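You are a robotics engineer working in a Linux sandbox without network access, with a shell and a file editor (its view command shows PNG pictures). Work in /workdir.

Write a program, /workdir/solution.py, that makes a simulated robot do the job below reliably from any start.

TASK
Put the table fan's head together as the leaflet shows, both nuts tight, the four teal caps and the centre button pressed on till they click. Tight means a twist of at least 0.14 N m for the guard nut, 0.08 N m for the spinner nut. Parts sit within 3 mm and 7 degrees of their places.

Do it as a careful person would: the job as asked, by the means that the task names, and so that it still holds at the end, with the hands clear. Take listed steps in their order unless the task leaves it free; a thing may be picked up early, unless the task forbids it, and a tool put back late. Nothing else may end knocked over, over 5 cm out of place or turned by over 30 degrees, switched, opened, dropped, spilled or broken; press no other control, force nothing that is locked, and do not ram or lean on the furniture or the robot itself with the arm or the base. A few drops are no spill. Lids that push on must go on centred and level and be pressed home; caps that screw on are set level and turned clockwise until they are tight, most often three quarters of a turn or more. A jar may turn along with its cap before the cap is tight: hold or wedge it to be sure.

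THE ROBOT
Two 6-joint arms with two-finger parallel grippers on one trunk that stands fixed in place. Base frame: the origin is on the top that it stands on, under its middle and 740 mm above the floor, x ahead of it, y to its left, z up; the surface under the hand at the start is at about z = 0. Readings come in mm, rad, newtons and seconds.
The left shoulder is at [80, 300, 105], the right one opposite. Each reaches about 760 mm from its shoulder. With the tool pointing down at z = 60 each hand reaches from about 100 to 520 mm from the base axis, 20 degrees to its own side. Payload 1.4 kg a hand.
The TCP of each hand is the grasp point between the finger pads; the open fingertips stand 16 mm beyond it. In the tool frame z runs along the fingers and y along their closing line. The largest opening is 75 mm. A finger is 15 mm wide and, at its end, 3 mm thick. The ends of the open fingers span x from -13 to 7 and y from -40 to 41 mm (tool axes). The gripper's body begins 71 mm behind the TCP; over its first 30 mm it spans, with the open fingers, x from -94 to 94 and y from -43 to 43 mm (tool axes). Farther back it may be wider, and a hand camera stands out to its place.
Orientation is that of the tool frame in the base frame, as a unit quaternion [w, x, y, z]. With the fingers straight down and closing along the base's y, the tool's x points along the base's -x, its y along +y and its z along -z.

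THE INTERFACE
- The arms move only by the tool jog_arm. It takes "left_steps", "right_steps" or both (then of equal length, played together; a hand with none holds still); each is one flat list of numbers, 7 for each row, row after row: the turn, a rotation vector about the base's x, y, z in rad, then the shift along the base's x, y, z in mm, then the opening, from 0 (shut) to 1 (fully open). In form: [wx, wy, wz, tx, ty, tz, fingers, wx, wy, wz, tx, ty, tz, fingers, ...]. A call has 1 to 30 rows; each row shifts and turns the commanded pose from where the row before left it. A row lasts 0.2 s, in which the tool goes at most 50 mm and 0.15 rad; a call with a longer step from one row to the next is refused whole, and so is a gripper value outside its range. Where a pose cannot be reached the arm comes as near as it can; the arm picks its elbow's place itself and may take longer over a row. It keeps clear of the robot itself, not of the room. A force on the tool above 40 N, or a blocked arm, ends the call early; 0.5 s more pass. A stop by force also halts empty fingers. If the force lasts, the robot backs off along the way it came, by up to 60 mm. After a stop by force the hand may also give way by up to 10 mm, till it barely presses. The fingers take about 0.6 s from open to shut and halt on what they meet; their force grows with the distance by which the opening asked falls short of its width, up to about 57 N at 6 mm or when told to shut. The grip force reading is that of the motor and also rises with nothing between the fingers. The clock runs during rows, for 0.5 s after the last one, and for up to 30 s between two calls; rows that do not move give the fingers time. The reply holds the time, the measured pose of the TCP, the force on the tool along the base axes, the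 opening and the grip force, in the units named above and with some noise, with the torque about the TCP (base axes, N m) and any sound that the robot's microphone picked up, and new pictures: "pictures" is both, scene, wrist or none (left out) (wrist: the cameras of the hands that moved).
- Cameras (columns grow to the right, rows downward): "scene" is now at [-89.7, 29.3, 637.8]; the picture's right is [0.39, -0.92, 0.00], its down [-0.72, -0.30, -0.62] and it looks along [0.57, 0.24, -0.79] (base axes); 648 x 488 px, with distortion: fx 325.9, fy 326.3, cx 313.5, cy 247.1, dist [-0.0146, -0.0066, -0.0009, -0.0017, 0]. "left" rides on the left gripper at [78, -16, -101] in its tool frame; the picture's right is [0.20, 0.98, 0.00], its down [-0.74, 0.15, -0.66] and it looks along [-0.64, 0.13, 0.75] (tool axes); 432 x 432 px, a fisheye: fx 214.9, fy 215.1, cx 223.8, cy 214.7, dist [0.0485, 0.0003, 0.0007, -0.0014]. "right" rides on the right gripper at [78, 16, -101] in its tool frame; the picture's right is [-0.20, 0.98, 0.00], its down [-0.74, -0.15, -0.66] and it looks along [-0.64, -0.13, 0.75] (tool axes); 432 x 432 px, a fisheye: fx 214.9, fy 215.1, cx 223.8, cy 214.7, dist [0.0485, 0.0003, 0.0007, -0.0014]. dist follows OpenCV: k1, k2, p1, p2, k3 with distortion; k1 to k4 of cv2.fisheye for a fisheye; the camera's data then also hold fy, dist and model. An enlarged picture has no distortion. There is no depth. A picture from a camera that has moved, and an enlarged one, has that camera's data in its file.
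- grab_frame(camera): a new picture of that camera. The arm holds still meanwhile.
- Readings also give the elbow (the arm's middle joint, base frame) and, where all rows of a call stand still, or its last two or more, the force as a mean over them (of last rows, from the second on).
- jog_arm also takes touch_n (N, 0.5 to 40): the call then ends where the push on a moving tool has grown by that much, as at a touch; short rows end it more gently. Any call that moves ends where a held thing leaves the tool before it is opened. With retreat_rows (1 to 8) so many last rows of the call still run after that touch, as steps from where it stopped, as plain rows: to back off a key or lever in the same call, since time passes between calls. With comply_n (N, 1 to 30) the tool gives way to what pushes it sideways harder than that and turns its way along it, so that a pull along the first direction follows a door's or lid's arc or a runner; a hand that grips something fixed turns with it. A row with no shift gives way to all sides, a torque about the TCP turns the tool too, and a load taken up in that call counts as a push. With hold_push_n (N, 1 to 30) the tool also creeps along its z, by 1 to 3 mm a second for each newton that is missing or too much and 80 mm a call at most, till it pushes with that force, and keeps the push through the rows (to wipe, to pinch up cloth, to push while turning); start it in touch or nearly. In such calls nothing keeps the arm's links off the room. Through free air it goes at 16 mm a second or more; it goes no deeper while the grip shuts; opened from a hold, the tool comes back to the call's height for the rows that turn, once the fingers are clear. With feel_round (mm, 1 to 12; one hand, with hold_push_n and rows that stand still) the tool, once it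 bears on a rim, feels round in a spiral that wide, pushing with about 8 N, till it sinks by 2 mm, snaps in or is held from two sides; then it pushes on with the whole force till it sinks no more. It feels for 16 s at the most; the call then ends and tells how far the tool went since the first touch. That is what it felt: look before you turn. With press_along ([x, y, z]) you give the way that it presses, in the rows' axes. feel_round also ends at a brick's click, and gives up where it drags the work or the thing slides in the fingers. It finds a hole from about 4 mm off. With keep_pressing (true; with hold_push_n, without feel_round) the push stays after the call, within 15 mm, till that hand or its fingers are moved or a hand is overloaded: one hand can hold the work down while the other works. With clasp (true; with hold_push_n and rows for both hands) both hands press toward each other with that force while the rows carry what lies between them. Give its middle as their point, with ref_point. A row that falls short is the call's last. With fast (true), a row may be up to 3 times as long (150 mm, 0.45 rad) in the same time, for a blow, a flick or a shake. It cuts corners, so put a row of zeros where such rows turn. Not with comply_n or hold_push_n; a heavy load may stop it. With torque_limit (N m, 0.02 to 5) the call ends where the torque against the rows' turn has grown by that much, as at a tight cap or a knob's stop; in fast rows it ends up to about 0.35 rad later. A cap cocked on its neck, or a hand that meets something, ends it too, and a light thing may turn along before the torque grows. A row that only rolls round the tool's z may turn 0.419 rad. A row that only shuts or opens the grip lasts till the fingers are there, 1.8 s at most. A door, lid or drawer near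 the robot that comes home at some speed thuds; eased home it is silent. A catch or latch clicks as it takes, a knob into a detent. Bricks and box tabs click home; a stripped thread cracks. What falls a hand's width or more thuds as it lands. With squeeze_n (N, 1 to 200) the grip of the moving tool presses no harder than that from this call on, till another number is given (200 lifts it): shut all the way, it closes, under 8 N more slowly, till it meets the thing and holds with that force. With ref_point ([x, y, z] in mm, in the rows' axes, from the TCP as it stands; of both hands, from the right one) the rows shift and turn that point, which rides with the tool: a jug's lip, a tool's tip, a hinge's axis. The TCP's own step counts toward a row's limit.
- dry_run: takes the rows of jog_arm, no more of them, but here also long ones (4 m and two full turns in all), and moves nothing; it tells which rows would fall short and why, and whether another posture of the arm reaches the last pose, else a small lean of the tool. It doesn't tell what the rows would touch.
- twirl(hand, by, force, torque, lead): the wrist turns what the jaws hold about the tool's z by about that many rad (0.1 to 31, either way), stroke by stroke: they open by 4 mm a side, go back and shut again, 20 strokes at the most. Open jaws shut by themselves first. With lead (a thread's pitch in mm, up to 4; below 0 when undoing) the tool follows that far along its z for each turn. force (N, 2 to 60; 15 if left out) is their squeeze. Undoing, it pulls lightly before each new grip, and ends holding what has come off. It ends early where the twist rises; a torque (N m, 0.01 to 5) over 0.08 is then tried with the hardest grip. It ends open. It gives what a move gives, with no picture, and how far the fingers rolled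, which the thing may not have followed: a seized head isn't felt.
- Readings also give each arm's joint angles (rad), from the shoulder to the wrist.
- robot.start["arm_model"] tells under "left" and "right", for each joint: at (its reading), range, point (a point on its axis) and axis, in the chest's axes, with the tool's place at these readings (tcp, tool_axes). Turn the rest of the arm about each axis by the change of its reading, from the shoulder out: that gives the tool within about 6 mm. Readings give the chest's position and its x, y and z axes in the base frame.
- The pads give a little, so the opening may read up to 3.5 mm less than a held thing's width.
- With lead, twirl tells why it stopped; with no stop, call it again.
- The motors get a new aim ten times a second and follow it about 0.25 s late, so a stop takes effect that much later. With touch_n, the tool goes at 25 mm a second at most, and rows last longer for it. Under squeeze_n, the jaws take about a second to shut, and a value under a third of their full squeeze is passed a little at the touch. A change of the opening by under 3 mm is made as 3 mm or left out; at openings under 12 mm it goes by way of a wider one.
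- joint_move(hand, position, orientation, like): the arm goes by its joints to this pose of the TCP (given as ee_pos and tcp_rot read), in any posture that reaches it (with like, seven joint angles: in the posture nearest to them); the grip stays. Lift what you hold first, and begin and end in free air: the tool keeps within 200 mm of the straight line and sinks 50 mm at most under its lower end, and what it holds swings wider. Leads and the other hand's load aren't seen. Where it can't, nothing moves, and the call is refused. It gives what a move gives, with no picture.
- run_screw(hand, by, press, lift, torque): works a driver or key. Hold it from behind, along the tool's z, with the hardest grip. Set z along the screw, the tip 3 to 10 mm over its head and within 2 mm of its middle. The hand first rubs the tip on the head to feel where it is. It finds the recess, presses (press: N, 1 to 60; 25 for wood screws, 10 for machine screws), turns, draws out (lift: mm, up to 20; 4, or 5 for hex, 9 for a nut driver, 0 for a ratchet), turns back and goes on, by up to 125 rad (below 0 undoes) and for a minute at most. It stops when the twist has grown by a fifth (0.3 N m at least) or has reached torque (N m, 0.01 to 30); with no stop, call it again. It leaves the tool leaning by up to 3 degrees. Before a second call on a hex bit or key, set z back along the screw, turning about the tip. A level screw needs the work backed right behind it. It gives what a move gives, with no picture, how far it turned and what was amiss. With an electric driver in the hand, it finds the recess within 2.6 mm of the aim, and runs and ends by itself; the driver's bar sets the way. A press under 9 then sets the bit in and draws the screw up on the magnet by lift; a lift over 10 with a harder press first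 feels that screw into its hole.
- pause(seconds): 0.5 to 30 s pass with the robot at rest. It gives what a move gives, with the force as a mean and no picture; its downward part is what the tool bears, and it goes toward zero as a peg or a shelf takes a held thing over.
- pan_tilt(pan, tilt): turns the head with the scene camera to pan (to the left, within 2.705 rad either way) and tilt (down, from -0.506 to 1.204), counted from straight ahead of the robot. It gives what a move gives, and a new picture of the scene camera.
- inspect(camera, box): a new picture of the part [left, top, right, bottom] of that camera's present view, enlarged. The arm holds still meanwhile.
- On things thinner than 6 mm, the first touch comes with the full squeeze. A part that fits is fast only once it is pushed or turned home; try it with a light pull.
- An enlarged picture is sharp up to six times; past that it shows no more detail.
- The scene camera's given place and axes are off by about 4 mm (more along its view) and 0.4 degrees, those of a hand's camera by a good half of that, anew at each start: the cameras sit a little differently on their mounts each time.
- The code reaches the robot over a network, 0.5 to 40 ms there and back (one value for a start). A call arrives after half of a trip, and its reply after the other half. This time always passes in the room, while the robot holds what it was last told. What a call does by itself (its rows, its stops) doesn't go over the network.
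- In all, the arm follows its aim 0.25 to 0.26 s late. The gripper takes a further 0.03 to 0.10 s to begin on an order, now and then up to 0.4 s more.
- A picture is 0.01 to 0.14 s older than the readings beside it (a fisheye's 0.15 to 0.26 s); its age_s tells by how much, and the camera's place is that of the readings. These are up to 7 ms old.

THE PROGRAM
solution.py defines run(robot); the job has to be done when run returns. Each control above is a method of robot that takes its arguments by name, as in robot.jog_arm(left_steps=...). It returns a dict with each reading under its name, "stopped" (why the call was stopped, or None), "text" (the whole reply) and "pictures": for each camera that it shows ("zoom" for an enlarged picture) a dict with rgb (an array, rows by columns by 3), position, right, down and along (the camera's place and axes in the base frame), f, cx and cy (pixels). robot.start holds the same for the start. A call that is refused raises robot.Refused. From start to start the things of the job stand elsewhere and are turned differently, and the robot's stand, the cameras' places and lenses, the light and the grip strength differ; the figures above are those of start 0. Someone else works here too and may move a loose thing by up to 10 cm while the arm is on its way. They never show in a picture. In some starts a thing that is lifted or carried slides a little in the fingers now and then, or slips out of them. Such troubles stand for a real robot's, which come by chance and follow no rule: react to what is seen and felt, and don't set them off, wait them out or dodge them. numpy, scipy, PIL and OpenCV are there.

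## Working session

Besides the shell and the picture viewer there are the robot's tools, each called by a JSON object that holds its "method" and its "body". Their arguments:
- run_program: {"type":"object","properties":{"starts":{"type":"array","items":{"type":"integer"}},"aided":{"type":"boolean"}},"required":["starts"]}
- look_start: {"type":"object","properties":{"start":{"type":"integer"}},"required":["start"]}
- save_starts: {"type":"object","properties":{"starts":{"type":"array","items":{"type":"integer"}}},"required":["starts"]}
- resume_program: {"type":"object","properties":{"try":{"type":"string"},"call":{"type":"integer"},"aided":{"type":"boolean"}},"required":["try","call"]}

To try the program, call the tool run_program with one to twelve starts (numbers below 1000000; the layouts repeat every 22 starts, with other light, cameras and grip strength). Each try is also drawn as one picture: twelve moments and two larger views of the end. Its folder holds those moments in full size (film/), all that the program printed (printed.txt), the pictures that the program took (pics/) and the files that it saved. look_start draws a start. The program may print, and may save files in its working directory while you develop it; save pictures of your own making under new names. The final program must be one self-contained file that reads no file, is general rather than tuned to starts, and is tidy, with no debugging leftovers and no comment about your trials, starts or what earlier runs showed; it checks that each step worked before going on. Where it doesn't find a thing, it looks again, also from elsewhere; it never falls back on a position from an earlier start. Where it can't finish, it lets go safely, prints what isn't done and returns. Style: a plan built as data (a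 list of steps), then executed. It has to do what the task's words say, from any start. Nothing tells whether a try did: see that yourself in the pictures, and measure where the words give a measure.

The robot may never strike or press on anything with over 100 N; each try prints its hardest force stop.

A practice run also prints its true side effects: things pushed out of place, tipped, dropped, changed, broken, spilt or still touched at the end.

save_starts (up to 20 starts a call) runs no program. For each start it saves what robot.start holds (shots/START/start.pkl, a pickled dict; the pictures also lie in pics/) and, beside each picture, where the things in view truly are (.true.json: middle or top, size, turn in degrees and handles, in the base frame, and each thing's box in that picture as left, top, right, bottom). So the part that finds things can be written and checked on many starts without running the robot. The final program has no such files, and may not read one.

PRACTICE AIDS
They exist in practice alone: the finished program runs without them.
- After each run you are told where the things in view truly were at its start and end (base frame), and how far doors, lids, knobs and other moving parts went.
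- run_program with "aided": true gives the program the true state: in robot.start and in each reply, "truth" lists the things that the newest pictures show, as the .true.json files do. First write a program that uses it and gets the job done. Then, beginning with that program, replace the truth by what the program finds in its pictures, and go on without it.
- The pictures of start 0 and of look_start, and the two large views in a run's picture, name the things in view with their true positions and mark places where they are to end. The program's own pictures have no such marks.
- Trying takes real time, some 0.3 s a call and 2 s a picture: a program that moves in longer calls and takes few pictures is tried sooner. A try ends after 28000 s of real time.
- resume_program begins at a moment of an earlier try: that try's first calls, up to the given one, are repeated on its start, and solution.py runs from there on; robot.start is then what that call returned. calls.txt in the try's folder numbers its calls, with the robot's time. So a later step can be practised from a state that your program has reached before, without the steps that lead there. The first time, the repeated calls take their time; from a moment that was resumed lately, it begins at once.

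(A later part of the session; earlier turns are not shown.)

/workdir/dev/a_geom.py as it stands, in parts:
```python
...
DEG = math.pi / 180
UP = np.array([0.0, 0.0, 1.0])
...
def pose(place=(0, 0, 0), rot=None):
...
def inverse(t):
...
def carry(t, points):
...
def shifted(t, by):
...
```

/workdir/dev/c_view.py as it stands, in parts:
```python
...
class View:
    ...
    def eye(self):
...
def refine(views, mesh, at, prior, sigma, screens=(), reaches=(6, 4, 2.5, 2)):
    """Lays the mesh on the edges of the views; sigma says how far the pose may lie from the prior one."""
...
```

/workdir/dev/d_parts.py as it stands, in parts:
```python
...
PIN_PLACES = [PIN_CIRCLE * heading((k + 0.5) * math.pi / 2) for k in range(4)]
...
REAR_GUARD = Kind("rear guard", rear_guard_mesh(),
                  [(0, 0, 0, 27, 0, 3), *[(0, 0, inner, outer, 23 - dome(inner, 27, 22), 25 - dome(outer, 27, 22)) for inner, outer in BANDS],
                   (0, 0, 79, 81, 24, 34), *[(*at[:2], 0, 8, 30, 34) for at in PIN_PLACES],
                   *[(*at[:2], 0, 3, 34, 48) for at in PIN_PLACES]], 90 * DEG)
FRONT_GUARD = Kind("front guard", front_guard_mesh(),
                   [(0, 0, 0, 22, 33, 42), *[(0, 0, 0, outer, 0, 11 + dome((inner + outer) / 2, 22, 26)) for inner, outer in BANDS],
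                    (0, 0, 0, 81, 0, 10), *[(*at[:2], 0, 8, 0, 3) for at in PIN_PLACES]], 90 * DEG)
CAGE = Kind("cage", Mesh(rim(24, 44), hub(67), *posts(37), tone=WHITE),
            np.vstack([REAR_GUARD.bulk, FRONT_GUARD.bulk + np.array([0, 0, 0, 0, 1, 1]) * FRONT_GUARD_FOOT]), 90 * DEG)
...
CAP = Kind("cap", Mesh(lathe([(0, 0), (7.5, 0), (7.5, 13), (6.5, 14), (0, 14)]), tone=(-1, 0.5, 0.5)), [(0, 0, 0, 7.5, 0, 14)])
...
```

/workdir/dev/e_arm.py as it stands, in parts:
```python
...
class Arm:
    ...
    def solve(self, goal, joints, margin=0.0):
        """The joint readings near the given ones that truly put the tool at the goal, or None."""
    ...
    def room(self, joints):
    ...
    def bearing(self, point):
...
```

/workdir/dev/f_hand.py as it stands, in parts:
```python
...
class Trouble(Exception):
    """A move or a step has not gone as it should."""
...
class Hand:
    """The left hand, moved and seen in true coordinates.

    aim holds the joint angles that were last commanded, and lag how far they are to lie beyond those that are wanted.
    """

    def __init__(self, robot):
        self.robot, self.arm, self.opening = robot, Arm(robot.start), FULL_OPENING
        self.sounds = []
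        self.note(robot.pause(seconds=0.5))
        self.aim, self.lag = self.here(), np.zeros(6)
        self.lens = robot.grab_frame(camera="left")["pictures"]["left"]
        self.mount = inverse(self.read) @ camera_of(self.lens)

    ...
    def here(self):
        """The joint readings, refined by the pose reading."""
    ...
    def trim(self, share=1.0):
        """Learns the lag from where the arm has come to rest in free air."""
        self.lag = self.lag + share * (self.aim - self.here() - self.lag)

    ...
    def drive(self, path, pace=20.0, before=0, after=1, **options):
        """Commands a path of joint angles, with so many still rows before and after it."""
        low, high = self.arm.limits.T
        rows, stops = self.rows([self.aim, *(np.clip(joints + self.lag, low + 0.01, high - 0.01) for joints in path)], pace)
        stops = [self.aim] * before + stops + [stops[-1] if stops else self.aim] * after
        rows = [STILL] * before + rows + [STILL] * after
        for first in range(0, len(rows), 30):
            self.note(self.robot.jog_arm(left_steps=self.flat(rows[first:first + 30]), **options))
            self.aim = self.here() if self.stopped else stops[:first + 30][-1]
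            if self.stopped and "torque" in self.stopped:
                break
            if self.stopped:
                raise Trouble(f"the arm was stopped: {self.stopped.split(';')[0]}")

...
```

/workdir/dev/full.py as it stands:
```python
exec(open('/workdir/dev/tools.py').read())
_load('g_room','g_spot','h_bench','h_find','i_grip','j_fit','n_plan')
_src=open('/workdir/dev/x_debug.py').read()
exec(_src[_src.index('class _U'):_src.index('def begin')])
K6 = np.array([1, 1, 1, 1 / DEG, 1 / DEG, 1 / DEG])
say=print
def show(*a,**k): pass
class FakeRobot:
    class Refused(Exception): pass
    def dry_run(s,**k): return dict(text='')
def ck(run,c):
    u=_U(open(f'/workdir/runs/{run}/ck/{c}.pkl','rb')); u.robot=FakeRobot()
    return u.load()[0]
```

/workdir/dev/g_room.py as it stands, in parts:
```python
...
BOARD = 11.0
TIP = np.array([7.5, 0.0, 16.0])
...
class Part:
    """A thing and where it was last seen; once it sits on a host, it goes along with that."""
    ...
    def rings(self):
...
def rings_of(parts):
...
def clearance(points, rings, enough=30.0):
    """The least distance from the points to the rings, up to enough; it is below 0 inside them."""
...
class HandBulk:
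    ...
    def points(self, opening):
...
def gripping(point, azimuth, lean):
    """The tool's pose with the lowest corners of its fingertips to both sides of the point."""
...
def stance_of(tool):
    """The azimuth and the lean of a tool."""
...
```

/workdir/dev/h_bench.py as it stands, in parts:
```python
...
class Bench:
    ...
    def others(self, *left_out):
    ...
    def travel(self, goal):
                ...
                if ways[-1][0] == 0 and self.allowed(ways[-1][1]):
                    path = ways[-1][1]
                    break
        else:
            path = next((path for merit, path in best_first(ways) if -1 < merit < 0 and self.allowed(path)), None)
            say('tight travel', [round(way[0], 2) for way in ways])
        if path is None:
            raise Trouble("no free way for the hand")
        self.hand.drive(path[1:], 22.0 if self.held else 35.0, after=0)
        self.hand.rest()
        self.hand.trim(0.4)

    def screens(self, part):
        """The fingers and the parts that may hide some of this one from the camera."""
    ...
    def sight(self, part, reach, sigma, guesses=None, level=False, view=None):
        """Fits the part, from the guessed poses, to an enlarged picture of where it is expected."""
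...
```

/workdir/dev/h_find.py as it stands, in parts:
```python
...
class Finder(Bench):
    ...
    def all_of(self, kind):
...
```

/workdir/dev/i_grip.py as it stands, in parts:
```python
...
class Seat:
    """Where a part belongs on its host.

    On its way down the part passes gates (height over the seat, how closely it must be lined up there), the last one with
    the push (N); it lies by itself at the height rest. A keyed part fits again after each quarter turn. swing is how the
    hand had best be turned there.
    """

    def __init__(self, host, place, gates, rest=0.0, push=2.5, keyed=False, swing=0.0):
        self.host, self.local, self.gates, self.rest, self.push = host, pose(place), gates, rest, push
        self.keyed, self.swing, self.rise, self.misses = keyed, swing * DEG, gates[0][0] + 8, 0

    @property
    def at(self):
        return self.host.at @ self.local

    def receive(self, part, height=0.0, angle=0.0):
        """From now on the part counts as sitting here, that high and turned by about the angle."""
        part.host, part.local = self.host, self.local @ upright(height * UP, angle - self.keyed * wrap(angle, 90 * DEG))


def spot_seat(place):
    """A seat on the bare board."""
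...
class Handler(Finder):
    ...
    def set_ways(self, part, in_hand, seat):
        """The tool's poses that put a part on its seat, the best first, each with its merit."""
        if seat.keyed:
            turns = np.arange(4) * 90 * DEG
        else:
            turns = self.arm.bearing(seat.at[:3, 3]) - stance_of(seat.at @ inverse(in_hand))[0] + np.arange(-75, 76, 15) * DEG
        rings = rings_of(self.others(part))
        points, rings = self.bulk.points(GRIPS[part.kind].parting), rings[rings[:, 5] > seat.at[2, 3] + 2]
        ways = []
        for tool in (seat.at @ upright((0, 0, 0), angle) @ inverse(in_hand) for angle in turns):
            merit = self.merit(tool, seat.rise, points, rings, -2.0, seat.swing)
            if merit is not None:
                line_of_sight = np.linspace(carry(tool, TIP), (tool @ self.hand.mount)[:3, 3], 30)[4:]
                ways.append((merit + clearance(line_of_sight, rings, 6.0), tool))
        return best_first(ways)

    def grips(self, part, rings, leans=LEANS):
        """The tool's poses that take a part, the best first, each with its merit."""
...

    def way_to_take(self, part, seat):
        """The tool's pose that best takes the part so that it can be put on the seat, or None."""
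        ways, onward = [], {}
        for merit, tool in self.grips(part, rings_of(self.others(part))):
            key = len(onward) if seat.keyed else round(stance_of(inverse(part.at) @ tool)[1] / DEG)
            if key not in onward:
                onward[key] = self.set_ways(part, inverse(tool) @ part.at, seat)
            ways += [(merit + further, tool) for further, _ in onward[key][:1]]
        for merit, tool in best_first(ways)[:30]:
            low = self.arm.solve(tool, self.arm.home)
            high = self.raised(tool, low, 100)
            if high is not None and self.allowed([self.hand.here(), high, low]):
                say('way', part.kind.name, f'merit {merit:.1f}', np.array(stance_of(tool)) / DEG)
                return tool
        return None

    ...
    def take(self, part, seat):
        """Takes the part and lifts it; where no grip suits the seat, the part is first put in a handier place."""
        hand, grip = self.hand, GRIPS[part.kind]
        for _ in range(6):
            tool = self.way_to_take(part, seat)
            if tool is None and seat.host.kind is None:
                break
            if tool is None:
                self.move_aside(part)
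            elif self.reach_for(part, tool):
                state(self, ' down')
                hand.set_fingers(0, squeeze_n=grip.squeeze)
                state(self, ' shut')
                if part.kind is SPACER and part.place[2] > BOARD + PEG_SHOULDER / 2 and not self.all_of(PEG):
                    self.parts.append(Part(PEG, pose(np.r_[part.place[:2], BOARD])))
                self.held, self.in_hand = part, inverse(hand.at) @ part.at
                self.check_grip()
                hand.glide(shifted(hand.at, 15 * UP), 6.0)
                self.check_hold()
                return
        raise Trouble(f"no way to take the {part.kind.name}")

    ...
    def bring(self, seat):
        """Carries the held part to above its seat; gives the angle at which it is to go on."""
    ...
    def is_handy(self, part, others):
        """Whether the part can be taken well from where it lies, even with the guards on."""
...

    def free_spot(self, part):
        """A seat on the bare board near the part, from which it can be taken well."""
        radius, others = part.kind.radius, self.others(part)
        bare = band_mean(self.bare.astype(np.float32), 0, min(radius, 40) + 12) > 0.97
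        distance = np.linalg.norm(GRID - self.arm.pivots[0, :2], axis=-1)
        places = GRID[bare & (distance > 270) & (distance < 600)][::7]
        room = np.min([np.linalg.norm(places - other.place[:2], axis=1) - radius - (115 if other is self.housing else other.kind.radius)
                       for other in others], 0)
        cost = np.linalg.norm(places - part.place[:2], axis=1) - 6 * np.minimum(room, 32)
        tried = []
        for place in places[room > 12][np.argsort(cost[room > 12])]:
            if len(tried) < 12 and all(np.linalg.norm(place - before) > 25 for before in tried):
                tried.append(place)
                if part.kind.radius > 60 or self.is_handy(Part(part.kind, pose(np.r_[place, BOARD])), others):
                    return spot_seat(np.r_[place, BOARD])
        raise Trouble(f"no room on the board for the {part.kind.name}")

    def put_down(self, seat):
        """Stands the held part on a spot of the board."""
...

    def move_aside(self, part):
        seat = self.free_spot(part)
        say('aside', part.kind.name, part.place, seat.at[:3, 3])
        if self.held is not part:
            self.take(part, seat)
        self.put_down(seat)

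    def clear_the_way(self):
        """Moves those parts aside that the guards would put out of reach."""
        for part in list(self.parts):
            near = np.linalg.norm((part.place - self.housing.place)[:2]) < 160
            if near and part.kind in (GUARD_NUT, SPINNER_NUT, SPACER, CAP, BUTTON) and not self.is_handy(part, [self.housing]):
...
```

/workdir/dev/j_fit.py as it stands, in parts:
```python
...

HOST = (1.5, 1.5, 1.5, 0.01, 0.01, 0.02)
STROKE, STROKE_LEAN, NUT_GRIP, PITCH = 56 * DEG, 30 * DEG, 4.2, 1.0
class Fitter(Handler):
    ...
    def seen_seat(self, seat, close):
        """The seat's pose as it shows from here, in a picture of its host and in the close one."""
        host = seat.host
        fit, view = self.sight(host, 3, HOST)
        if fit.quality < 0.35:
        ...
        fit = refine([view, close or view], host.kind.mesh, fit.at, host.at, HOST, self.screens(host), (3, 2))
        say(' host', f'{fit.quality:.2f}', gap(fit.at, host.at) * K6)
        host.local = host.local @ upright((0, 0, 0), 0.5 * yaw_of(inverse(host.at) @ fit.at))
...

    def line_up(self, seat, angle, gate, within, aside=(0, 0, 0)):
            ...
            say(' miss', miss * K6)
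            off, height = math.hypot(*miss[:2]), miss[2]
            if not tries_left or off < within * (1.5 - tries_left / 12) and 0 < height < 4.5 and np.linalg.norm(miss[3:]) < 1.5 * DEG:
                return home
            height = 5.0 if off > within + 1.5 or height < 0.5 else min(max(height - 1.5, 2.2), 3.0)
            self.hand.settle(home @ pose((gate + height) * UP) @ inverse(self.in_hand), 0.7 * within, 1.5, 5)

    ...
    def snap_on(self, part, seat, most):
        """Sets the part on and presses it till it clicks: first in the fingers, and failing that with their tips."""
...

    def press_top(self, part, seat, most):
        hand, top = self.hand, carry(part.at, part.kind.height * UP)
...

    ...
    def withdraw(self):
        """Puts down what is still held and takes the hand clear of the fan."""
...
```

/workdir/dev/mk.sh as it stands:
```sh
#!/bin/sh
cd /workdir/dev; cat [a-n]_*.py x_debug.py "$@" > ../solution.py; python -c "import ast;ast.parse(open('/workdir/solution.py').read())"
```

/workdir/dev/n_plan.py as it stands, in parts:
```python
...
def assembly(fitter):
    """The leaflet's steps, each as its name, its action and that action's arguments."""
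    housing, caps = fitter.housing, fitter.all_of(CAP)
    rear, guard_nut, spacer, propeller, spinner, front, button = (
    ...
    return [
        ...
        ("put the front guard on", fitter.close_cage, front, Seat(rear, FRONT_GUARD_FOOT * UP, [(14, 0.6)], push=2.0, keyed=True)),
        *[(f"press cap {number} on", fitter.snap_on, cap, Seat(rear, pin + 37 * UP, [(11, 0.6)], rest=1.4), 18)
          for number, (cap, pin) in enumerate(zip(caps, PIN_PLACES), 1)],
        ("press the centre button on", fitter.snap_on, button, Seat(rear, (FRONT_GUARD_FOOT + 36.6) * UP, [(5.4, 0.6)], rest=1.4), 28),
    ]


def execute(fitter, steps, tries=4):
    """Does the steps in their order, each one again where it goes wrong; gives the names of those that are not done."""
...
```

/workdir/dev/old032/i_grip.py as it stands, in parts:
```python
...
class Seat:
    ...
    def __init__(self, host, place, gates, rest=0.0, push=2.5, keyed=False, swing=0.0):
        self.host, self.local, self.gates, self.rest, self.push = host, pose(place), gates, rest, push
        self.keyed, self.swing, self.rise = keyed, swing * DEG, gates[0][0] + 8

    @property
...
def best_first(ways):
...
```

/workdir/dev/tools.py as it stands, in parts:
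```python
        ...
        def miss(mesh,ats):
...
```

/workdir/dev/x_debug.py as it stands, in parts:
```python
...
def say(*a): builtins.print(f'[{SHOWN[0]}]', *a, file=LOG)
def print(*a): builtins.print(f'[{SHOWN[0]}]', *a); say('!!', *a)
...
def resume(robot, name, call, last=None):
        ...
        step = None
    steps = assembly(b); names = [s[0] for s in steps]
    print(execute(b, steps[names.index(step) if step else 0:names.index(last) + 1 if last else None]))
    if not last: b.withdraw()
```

View /workdir/pics/m.png

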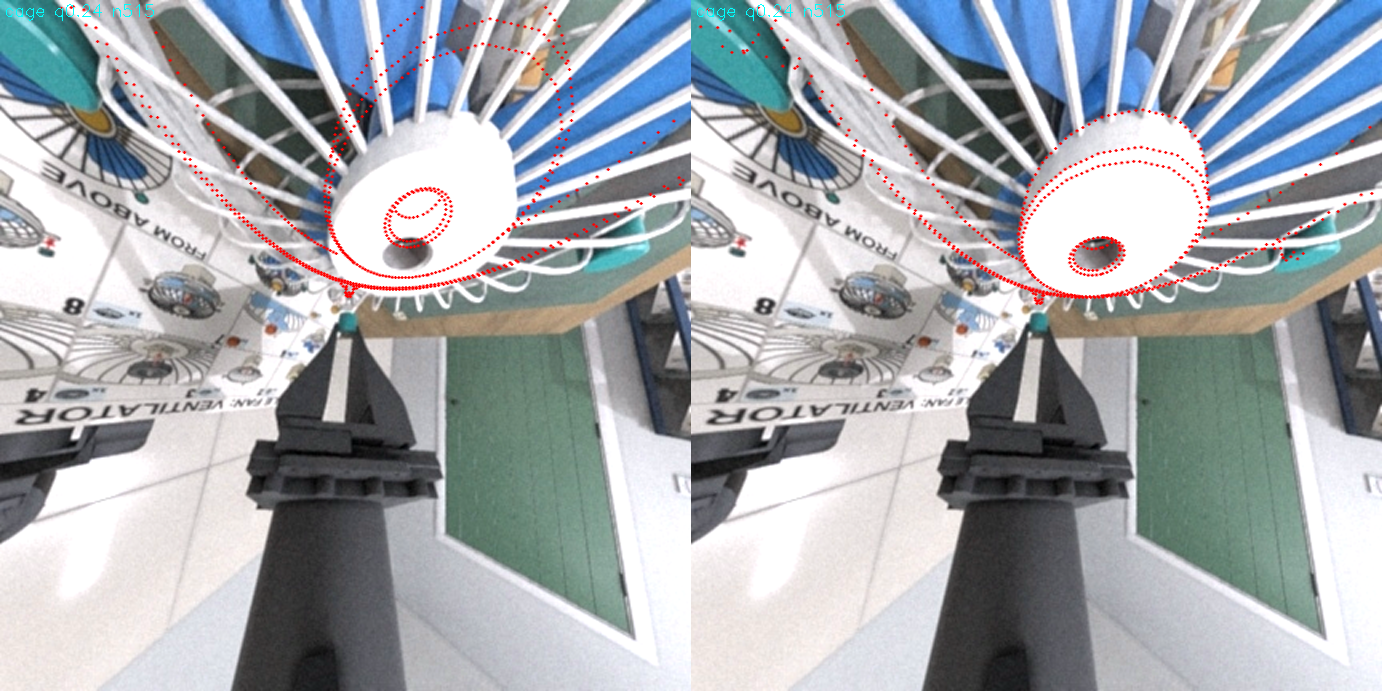

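```bash
cd /workdir/dev; cat > ed.py <<'EOF'
def sub(f,a,b,n=1):
    s=open(f).read(); assert s.count(a)>=1,(f,a); open(f,'w').write(s.replace(a,b) if n==0 else s.replace(a,b,n))
def between(f,a,b,new):
    s=open(f).read(); i=s.index(a); j=s.index(b,i) if b else len(s); open(f,'w').write(s[:i]+new+s[j:])
EOF
python - <<'EOF'
exec(open('ed.py').read())
between('j_fit.py','        host = seat.host\n','        say(\' host\', ','''        host, mesh, screens = seat.host, seat.host.kind.mesh, self.screens(seat.host)
        fit, view = self.sight(host, 3, HOST)
        for far in (1, 2):
            if view is not None and (far == 1 or fit.quality < 0.4):
                fits = [refine([view], mesh, shifted(host.at, 2.5 * far * way), host.at, far * HOST, screens, (8, 6, 4, 3, 2)) for way in ALL_ROUND]
                fit = max(fit, *fits, key=lambda found: found.quality)
        if fit.quality < 0.33:
            say(' host lost', f'{fit.quality:.2f}')
            return seat.at
        fit = refine([view, close or view], mesh, fit.at, host.at, HOST, screens, (14, 8, 5, 3, 2))
''')
sub('j_fit.py','HOST = (1.5, 1.5, 1.5, 0.01, 0.01, 0.02)','''HOST = np.array([1.5, 1.5, 1.5, 0.01, 0.01, 0.02])
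ALL_ROUND = np.vstack([np.eye(3), -np.eye(3), [(x, y, z) for x in (-0.7, 0.7) for y in (-0.7, 0.7) for z in (-0.7, 0.7)]])''')
sub('j_fit.py','''            off, height = math.hypot(*miss[:2]), miss[2]
''','''            off, height = math.hypot(*miss[:2]), miss[2]
            if math.hypot(*miss[3:5]) > 6 * DEG:
                raise Trouble(f"the {self.held.kind.name} has slid in the fingers")
''')
sub('j_fit.py','''        if self.held is not part:
            self.take(part, seat)
        angle = self.bring(seat)
''','''        if self.held is part and (seat.failures % 2 == 0 or not self.set_ways(part, self.in_hand, seat)):
            self.move_aside(part, seat)
        seat.failures += 1
        if self.held is not part:
            self.take(part, seat)
        angle = self.bring(seat)
''')
sub('j_fit.py','''    def press_top(''','''    def snap_cap_on(self, seat, most):
        """Presses on that one of the loose caps which is the handiest for the pin."""
        if seat.part is None:
            caps = [cap for cap in self.all_of(CAP) if cap.host is None]
            seat.part = best_first(((self.ways_to_take(cap, seat) or [(-99, None)])[0][0], cap) for cap in caps)[0][1]
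        self.snap_on(seat.part, seat, most)

    def press_top(''')
sub('i_grip.py','''self.keyed, self.swing, self.rise, self.misses = keyed, swing * DEG, gates[0][0] + 8, 0''','''self.keyed, self.swing, self.rise = keyed, swing * DEG, gates[0][0] + 8
        self.part, self.misses, self.failures = None, 0, 0''')
sub('i_grip.py','''            if merit is not None:
                line_of_sight = np.linspace(carry(tool, TIP), (tool @ self.hand.mount)[:3, 3], 30)[4:]
                ways.append((merit + clearance(line_of_sight, rings, 6.0), tool))
''','''            view = clearance(np.linspace(carry(tool, TIP), (tool @ self.hand.mount)[:3, 3], 30)[4:], rings, 4.0)
            if merit is not None and view > -2.5:
                ways.append((merit + 1.5 * (view - 4), tool))
''')
between('i_grip.py','    def way_to_take','            low = self.arm.solve(tool','''    def ways_to_take(self, part, seat):
        """The tool's poses that take the part so that it can be put on the seat, the best first, each with its merit."""
        ways, onward = [], {}
        for merit, tool in self.grips(part, rings_of(self.others(part))):
            key = len(onward) if seat.keyed else round(stance_of(inverse(part.at) @ tool)[1] / DEG)
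            if key not in onward:
                onward[key] = self.set_ways(part, inverse(tool) @ part.at, seat)
            ways += [(merit + further, tool) for further, _ in onward[key][:1]]
        return best_first(ways)

    def way_to_take(self, part, seat):
        """The best of those ways that the robot agrees to, or None."""
        for merit, tool in self.ways_to_take(part, seat)[:30]:
''')
sub('i_grip.py','''                self.move_aside(part)
            elif''','''                self.move_aside(part, seat)
            elif''')
between('i_grip.py','    def free_spot','        radius, others','''    def suits(self, part, spot, seat):
        """Whether the part can be put on the spot, and taken from there well: for the seat, or at any later time."""
        if not (self.set_ways(part, self.in_hand, spot) if self.held is part else self.ways_to_take(part, spot)):
            return False
        lying, part.at = part.at, spot.at
        handy = part.kind.radius > 60 or (self.ways_to_take(part, seat) if seat else self.is_handy(part, self.others(part)))
        part.at = lying
        return bool(handy)

    def free_spot(self, part, seat):
        """A seat on the bare board near the part that suits it."""
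''')
sub('i_grip.py','''                if part.kind.radius > 60 or self.is_handy(Part(part.kind, pose(np.r_[place, BOARD])), others):
                    return spot_seat(np.r_[place, BOARD])''','''                if self.suits(part, spot := spot_seat(np.r_[place, BOARD]), seat):
                    return spot''')
sub('i_grip.py','len(tried) < 12 and all(np.linalg.norm(place - before) > 25 for before in tried)','len(tried) < 25 and all(np.linalg.norm(place - before) > 25 + 2 * len(tried) for before in tried)')
between('i_grip.py','    def move_aside','    def clear_the_way','''    def move_aside(self, part, seat=None):
        spot = self.free_spot(part, seat)
        say('aside', part.kind.name, part.place, spot.at[:3, 3])
        if self.held is not part:
            self.take(part, spot)
        self.put_down(spot)

''')
sub('n_plan.py','housing, caps = fitter.housing, fitter.all_of(CAP)','housing = fitter.housing')
between('n_plan.py','        *[(f"press cap','        ("press the centre','''        *[(f"press cap {number} on", fitter.snap_cap_on, Seat(rear, PIN_PLACES[pin] + 37 * UP, [(11, 0.6)], rest=1.4), 18)
          for number, pin in enumerate((3, 0, 2, 1), 1)],
''')
sub('n_plan.py','tries=4','tries=6')
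sub('x_debug.py','''    steps = assembly(b); names''','''    if not b.all_of(FRONT_GUARD):
        cage = b.all_of(CAGE)[0]; cage.kind = REAR_GUARD; b.parts.append(Part(FRONT_GUARD, np.eye(4))); steps = assembly(b); b.parts.pop(); cage.kind = CAGE
    else: steps = assembly(b)
    names''')
sub('x_debug.py','    if not last: b.withdraw()','    if not last: execute(b, [("withdraw", b.withdraw)])')
EOF
grep -n "yaw" /workdir/runs/032_start5/log.txt | head -1; cat > x6.py <<'EOF'

def run(robot):
    resume(robot, '035_start5', 570)
EOF
sh mk.sh x6.py
```

```text
116:[90]  on rear guard 0.60 [0.19 0.06 0.54] tilt 0.1 yaw -0.3
```

{"method": "resume_program", "body": {"try": "035_start5", "call": 570}}

```text
start 5: the program ran to its end; ended at 977 s after 27 calls; force stops 0; side effects: none; picture: runs/036_start5/film.png
truly, at the start (base frame, mm): rear guard middle [712.0, 89.0, 35.0], turned 179.0 degrees; shaft spacer middle [535.0, 260.0, 24.0], turned -180.0 degrees; fan propeller middle [695.0, 271.0, 21.0], turned -173.0 degrees; front guard middle [260.0, 83.0, 32.0], turned 180.0 degrees; guard nut middle [480.0, 187.0, 17.0], turned 0.0 degrees; spinner nut middle [298.0, 217.0, 20.0], turned -146.0 degrees; guard cap middle [372.0, 121.0, 18.0], turned -14.0 degrees; guard cap middle [346.0, 200.0, 18.0], turned -147.0 degrees; guard cap middle [340.0, 252.0, 18.0], turned -87.0 degrees; guard cap middle [410.0, 120.0, 18.0], turned -166.0 degrees; centre button middle [184.0, 255.0, 18.0], turned -156.0 degrees; fan job board middle [510.0, 145.0, 21.0], turned -180.0 degrees; fan head leaflet middle [556.0, -154.0, 133.0], turned 178.0 degrees; fan housing middle [510.0, 100.0, 69.0], turned -180.0 degrees
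truly, at the end (base frame, mm): rear guard middle [510.0, 100.0, 97.0], turned -180.0 degrees; fan propeller middle [508.0, 104.0, 108.0], turned 166.0 degrees; front guard middle [511.0, 100.0, 128.0], turned -180.0 degrees; guard nut middle [510.0, 100.0, 82.0], turned -34.0 degrees; spinner nut middle [510.0, 100.0, 127.0], turned -110.0 degrees; guard cap middle [372.0, 121.0, 18.0], turned -14.0 degrees; guard cap middle [346.0, 200.0, 18.0], turned -147.0 degrees; guard cap middle [340.0, 252.0, 18.0], turned -87.0 degrees; guard cap middle [410.0, 120.0, 18.0], turned -166.0 degrees; centre button middle [184.0, 255.0, 18.0], turned -156.0 degrees; fan head leaflet middle [556.0, -154.0, 133.0], turned 178.0 degrees; fan job board middle [510.0, 145.0, 21.0], turned 180.0 degrees; fan housing middle [510.0, 100.0, 69.0], turned 179.0 degrees
[0] press cap 1 on: no room on the board for the cap
[0] press cap 1 on: no room on the board for the cap
[0] press cap 1 on: no room on the board for the cap
[0] press cap 1 on: no room on the board for the cap
[0] press cap 1 on: no room on the board for the cap
[0] press cap 1 on: no room on the board for the cap
[0] ['press cap 1 on', 'press cap 2 on', 'press cap 3 on', 'press cap 4 on', 'press the centre button on']
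```

```bash
cd /workdir/runs/036_start5; cut -c1-120 log.txt | grep -v "  lying\| push \| shut \| down \| open \| held " | sed 's/ M \[.*//; s/ w[0-9.]* g[0-9.]*//' | head -100
```

```text
[0] == press cap 1 on call 570 t770 wall96 cpu1
[0] !! press cap 1 on: no room on the board for the cap
[0] == press cap 1 on call 570 t770 wall131 cpu35
[0] !! press cap 1 on: no room on the board for the cap
[0] == press cap 1 on call 575 t805 wall190 cpu67
[0] !! press cap 1 on: no room on the board for the cap
[0] == press cap 1 on call 579 t839 wall243 cpu98
[0] !! press cap 1 on: no room on the board for the cap
[0] == press cap 1 on call 584 t874 wall300 cpu130
[0] !! press cap 1 on: no room on the board for the cap
[0] == press cap 1 on call 589 t909 wall351 cpu160
[0] !! press cap 1 on: no room on the board for the cap
[0] !! ['press cap 1 on', 'press cap 2 on', 'press cap 3 on', 'press cap 4 on', 'press the centre button on']
[0] == withdraw call 593 t943 wall404 cpu190
```

```bash
cd /workdir/dev; cat > /tmp/q.py <<'EOF'
exec(open('/workdir/dev/full.py').read())
b=ck('035_start5',570)
rear=b.all_of(CAGE)[0]; rings=rings_of(b.parts)
for pin in (3,):
  seat=Seat(rear,PIN_PLACES[pin]+37*UP,[(11,0.6)]); p=seat.at[:3,3]; out=math.atan2(*(p-rear.place)[1::-1]); print('pin',p,out/DEG,b.arm.bearing(p)/DEG)
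  R=rings[rings[:,5]>p[2]+2]
  for lean in (37,41,45,49,55):
    row=[]
    for off in (-45,-30,30,45,52,60,75):
        tool=gripping(p+7.2*UP,out+off*DEG,lean*DEG)
        j=[b.arm.solve(shifted(tool,h*UP),b.arm.home) for h in (0,19)]
        if j[0] is None or j[1] is None: row.append(f'{off}: --'); continue
        eye=(tool@b.hand.mount)[:3,3]; line=np.linspace(carry(tool,TIP),eye,30)[4:]
        P=b.bulk.points(21); nb=len(b.bulk.body)
        row.append(f'{off}: j{min(b.arm.room(x) for x in j):.2f} b{clearance(carry(tool,P[:nb]),R):.0f} f{clearance(carry(tool,P[nb:]),R):.1f} s{clearance(line,R):.1f}')
    print(lean,' | '.join(row))
EOF
python /tmp/q.py
```

```text
pin [564.99  46.19 110.  ] -43.95556053753259 -26.675217161495674
37 -45: -- | -30: -- | 30: j0.46 b20 f0.5 s-3.7 | 45: -- | 52: -- | 60: -- | 75: --
41 -45: -- | -30: -- | 30: j0.70 b12 f-0.1 s-5.1 | 45: j0.55 b25 f-2.1 s-1.2 | 52: j0.36 b26 f-2.1 s1.2 | 60: -- | 75: --
45 -45: -- | -30: -- | 30: j0.87 b5 f-0.9 s-7.5 | 45: j0.74 b18 f-2.5 s-2.5 | 52: j0.62 b22 f-2.6 s0.1 | 60: j0.41 b26 f-2.6 s4.1 | 75: --
49 -45: -- | -30: j0.47 b-7 f-1.9 s-13.9 | 30: j1.03 b-1 f-1.8 s-9.9 | 45: j0.90 b9 f-2.8 s-3.7 | 52: j0.79 b18 f-3.1 s-0.5 | 60: j0.62 b23 f-3.1 s3.8 | 75: --
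55 -45: -- | -30: j0.73 b-9 f-3.3 s-14.8 | 30: j1.25 b-7 f-3.3 s-13.3 | 45: j1.06 b3 f-3.3 s-6.3 | 52: j0.95 b13 f-3.8 s-2.0 | 60: j0.84 b16 f-3.9 s3.2 | 75: --
```

```bash
cd /workdir/dev; python - <<'EOF'
exec(open('ed.py').read())
sub('i_grip.py','keyed=False, swing=0.0):','keyed=False, swing=0.0, slack=2.0):')
sub('i_grip.py','self.keyed, self.swing, self.rise = keyed, swing * DEG, gates[0][0] + 8','self.keyed, self.swing, self.slack, self.rise = keyed, swing * DEG, slack, gates[0][0] + 8')
sub('i_grip.py','points, rings, -2.0, seat.swing)','points, rings, -seat.slack, seat.swing)')
sub('i_grip.py','''    hand had best be turned there.
''','''    hand had best be turned there, and slack how far the fingers may reach into the bulk around it.
''')
sub('n_plan.py','[(11, 0.6)], rest=1.4), 18)','[(11, 0.6)], rest=1.4, slack=3.3), 18)')
EOF
sh mk.sh x6.py
```

```text
(no output)
```

{"method": "resume_program", "body": {"try": "035_start5", "call": 570}}

```text
start 5: the program ran to its end; ended at 1124 s after 268 calls; force stops 0; side effects: none; picture: runs/037_start5/film.png
truly, at the start (base frame, mm): rear guard middle [712.0, 89.0, 35.0], turned 179.0 degrees; shaft spacer middle [535.0, 260.0, 24.0], turned -180.0 degrees; fan propeller middle [695.0, 271.0, 21.0], turned -173.0 degrees; front guard middle [260.0, 83.0, 32.0], turned 180.0 degrees; guard nut middle [480.0, 187.0, 17.0], turned 0.0 degrees; spinner nut middle [298.0, 217.0, 20.0], turned -146.0 degrees; guard cap middle [372.0, 121.0, 18.0], turned -14.0 degrees; guard cap middle [346.0, 200.0, 18.0], turned -147.0 degrees; guard cap middle [340.0, 252.0, 18.0], turned -87.0 degrees; guard cap middle [410.0, 120.0, 18.0], turned -166.0 degrees; centre button middle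 [184.0, 255.0, 18.0], turned -156.0 degrees; fan job board middle [510.0, 145.0, 21.0], turned -180.0 degrees; fan head leaflet middle [556.0, -154.0, 133.0], turned 178.0 degrees; fan housing middle [510.0, 100.0, 69.0], turned -180.0 degrees
truly, at the end (base frame, mm): rear guard middle [510.0, 100.0, 97.0], turned -179.0 degrees; fan propeller middle [508.0, 104.0, 108.0], turned 168.0 degrees; front guard middle [510.0, 100.0, 128.0], turned -179.0 degrees; guard nut middle [510.0, 100.0, 82.0], turned -33.0 degrees; spinner nut middle [510.0, 100.0, 127.0], turned -109.0 degrees; guard cap middle [576.0, 36.0, 117.0], turned 34.0 degrees; guard cap middle [447.0, 34.0, 117.0], turned 168.0 degrees; guard cap middle [573.0, 165.0, 117.0], turned -106.0 degrees; guard cap middle [445.0, 163.0, 117.0], turned 175.0 degrees; centre button middle [510.0, 100.0, 150.0], turned 171.0 degrees; fan head leaflet middle [556.0, -154.0, 133.0], turned 178.0 degrees; fan job board middle [510.0, 145.0, 21.0], turned 180.0 degrees; fan housing middle [510.0, 100.0, 69.0], turned 180.0 degrees
[69] []
```

```bash
cd /workdir/runs/037_start5; cut -c1-120 log.txt | grep -v "  lying\| push \| shut \| down \| open \| held " | sed 's/ M \[.*//; s/ w[0-9.]* g[0-9.]*//' | head -100
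```

```text
[0] == press cap 1 on call 570 t770 wall1 cpu0
[0] way cap merit 12.9 [-29.86 49.00]
[5]  host 0.62 [0.64 -0.56 0.37 0.05 0.51 0.47]
[5]  miss [-1.79 -1.89 6.90 -0.17 -0.36 0.00]
[7]  host 0.64 [1.08 0.34 0.43 0.14 0.66 0.40]
[7]  miss [0.06 -1.16 7.74 -0.07 -0.13 0.00]
[9]  host 0.49 [1.73 0.25 -0.10 -0.19 0.38 -0.08]
[9]  miss [-0.92 0.72 -0.71 0.33 0.78 -0.00]
[11]  host 0.62 [0.98 -0.04 0.38 0.09 0.53 0.42]
[11]  miss [0.19 -0.20 3.54 -0.21 -0.21 0.00]
[11]  entered t834 tip [565.87 46.44 117.81] az17.8 lean47.6 F [-0.08 0.27 0.50]
[13]  host 0.57 [0.85 0.32 -0.33 0.17 0.35 -0.58]
[13]  over [-0.46 0.15 1.37]
[13]    >> ['heard: snap']
[15]  host 0.47 [2.61 -0.75 0.56 0.24 -0.24 -0.25]
[15]  on cap 0.76 [-1.24 -0.97 0.78] tilt 0.7 yaw 45.0
[15] == press cap 2 on call 627 t851 wall165 cpu11
[15] way cap merit 20.2 [-9.01 33.00]
[20]  host 0.59 [0.20 -1.52 0.14 -0.11 -0.18 -0.32]
[20]  miss [-3.83 2.66 9.65 0.35 0.13 0.00]
[22]  host 0.65 [0.58 -0.60 -0.36 -0.12 -0.14 -0.15]
[22]  miss [-1.29 -1.55 8.93 -0.22 -0.37 0.00]
[24]  host 0.56 [0.64 -0.37 -0.63 -0.05 -0.08 0.03]
[24]  miss [0.01 0.02 3.79 0.07 -0.27 0.00]
[24]  entered t902 tip [563.32 174.07 117.03] az-28.7 lean32.5 F [1.40 -0.40 2.14]
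[26]  host 0.55 [0.79 -0.41 -0.77 -0.14 0.14 0.15]
[26]  over [-1.03 -0.08 1.77]
[26]    >> ['heard: snap']
[28]  host 0.50 [-0.72 -1.00 -0.26 1.04 0.43 0.55]
[28]  on cap 0.83 [-0.51 0.29 0.62] tilt 1.0 yaw -20.3
[28] == press cap 3 on call 675 t915 wall262 cpu19
[28] way cap merit 19.7 [-18.98 33.00]
[33]  host 0.55 [-0.02 -0.84 -0.51 0.05 0.01 0.90]
[33]  miss [-2.70 4.01 14.07 0.04 -0.07 -0.00]
[35]  host 0.51 [0.37 -0.23 -0.48 0.10 0.03 0.50]
[35]  miss [0.09 -0.46 7.54 -0.27 -0.16 -0.00]
[37]  host 0.46 [-0.24 -1.56 -0.62 -0.08 0.11 -0.11]
[37]  miss [0.81 0.95 3.31 0.41 -0.20 -0.00]
[39]  host 0.45 [0.43 -0.55 -0.55 0.12 0.05 0.20]
[39]  miss [-0.87 -0.16 2.52 -0.24 0.09 0.00]
[41]  host 0.48 [0.30 -0.16 -0.26 -0.04 0.09 0.01]
[41]  miss [0.17 0.19 0.24 0.39 0.31 -0.00]
[41]  entered t978 tip [438.18 42.04 118.48] az-63.8 lean31.9 F [-0.68 0.39 0.05]
[43]  host 0.49 [-0.05 -0.31 -1.01 -0.21 0.26 -0.35]
[43]  over [0.10 0.73 1.44]
[43]    >> ['heard: snap']
[45]  host 0.40 [-0.23 -0.86 -0.69 -0.27 0.61 0.87]
[45]  on cap 0.83 [-1.19 0.82 1.59] tilt 0.4 yaw -41.2
[45] == press cap 4 on call 735 t993 wall359 cpu29
[45] way cap merit 20.3 [-12.08 49.00]
[50]  host 0.53 [0.26 0.68 0.14 0.07 -0.19 -0.27]
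[50]  miss [-0.07 -1.16 9.42 0.02 0.22 0.00]
[52]  host 0.57 [-0.03 0.73 0.13 0.06 -0.14 -0.15]
[52]  miss [0.02 0.16 3.47 -0.08 -0.01 -0.00]
[52]  entered t1039 tip [432.30 171.54 120.79] az-34.4 lean48.2 F [0.98 -1.05 0.31]
[52]  lowered t1048 tip [432.41 172.12 116.78] az-34.3 lean48.8 F [0.53 0.00 2.77]
[54]  host 0.60 [-0.56 0.46 -0.92 0.11 0.11 -0.51]
[54]  over [-0.34 -0.11 1.23]
[54]    >> ['heard: snap']
[56]  host 0.54 [-0.92 -0.69 0.53 0.12 -0.11 -0.20]
[56]  on cap 0.76 [0.33 -0.75 -0.17] tilt 0.3 yaw -26.4
[56] == press the centre button on call 785 t1061 wall459 cpu36
[56] way button merit 33.2 [9.49 33.00]
[61]  host 0.58 [1.27 0.70 0.03 -0.09 -0.02 0.07]
[61]  miss [-7.75 -9.57 2.92 0.31 1.00 -0.00]
[63]  host 0.53 [0.79 0.78 0.15 -0.16 0.14 0.46]
[63]  miss [0.72 -0.14 4.08 0.12 -0.16 0.00]
[65]  host 0.50 [0.52 0.35 0.00 -0.04 0.15 0.23]
[65]  miss [-0.01 0.27 3.70 -0.24 -0.06 0.00]
[65]  entered t1110 tip [499.49 109.63 151.30] az-23.2 lean32.9 F [-0.65 0.59 2.27]
[67]  host 0.49 [-0.02 -0.18 -0.80 -0.42 -0.09 -0.30]
[67]  over [0.04 -0.04 0.81]
[67]    >> ['heard: snap']
[69]  host 0.49 [-0.07 -0.73 -0.64 -0.18 0.20 -0.15]
[69]  on button 0.89 [-0.18 -0.10 0.13] tilt 0.2 yaw -37.9
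[69] !! []
[69] == withdraw call 834 t1119 wall541 cpu42
```

```bash
cd /workdir/dev; python - <<'EOF'
exec(open('ed.py').read())
sub('f_hand.py','aim holds the joint angles that were last commanded, and lag how far they are to lie beyond those that are wanted.','aim holds the joint angles at which the last command is expected to leave the arm; moves are steps from there.')
sub('f_hand.py','self.aim, self.lag = self.here(), np.zeros(6)','self.aim = self.here()')
sub('f_hand.py','''        """Learns the lag from where the arm has come to rest in free air."""
        self.lag = self.lag + share * (self.aim - self.here() - self.lag)''','''        """Corrects the aim by where the arm has come to rest in free air."""
        self.aim = self.aim + share * (self.here() - self.aim)''')
sub('f_hand.py','np.clip(joints + self.lag, low','np.clip(joints, low')
sub('h_bench.py','''        self.hand.drive(path[1:], 22.0 if self.held else 35.0, after=0)
''','''        self.hand.trim(0.5)
        self.hand.drive(path[1:], 22.0 if self.held else 35.0, after=0)
''')
EOF
grep -n "lag" [a-n]_*.py; sh mk.sh
```

```text
(no output)
```

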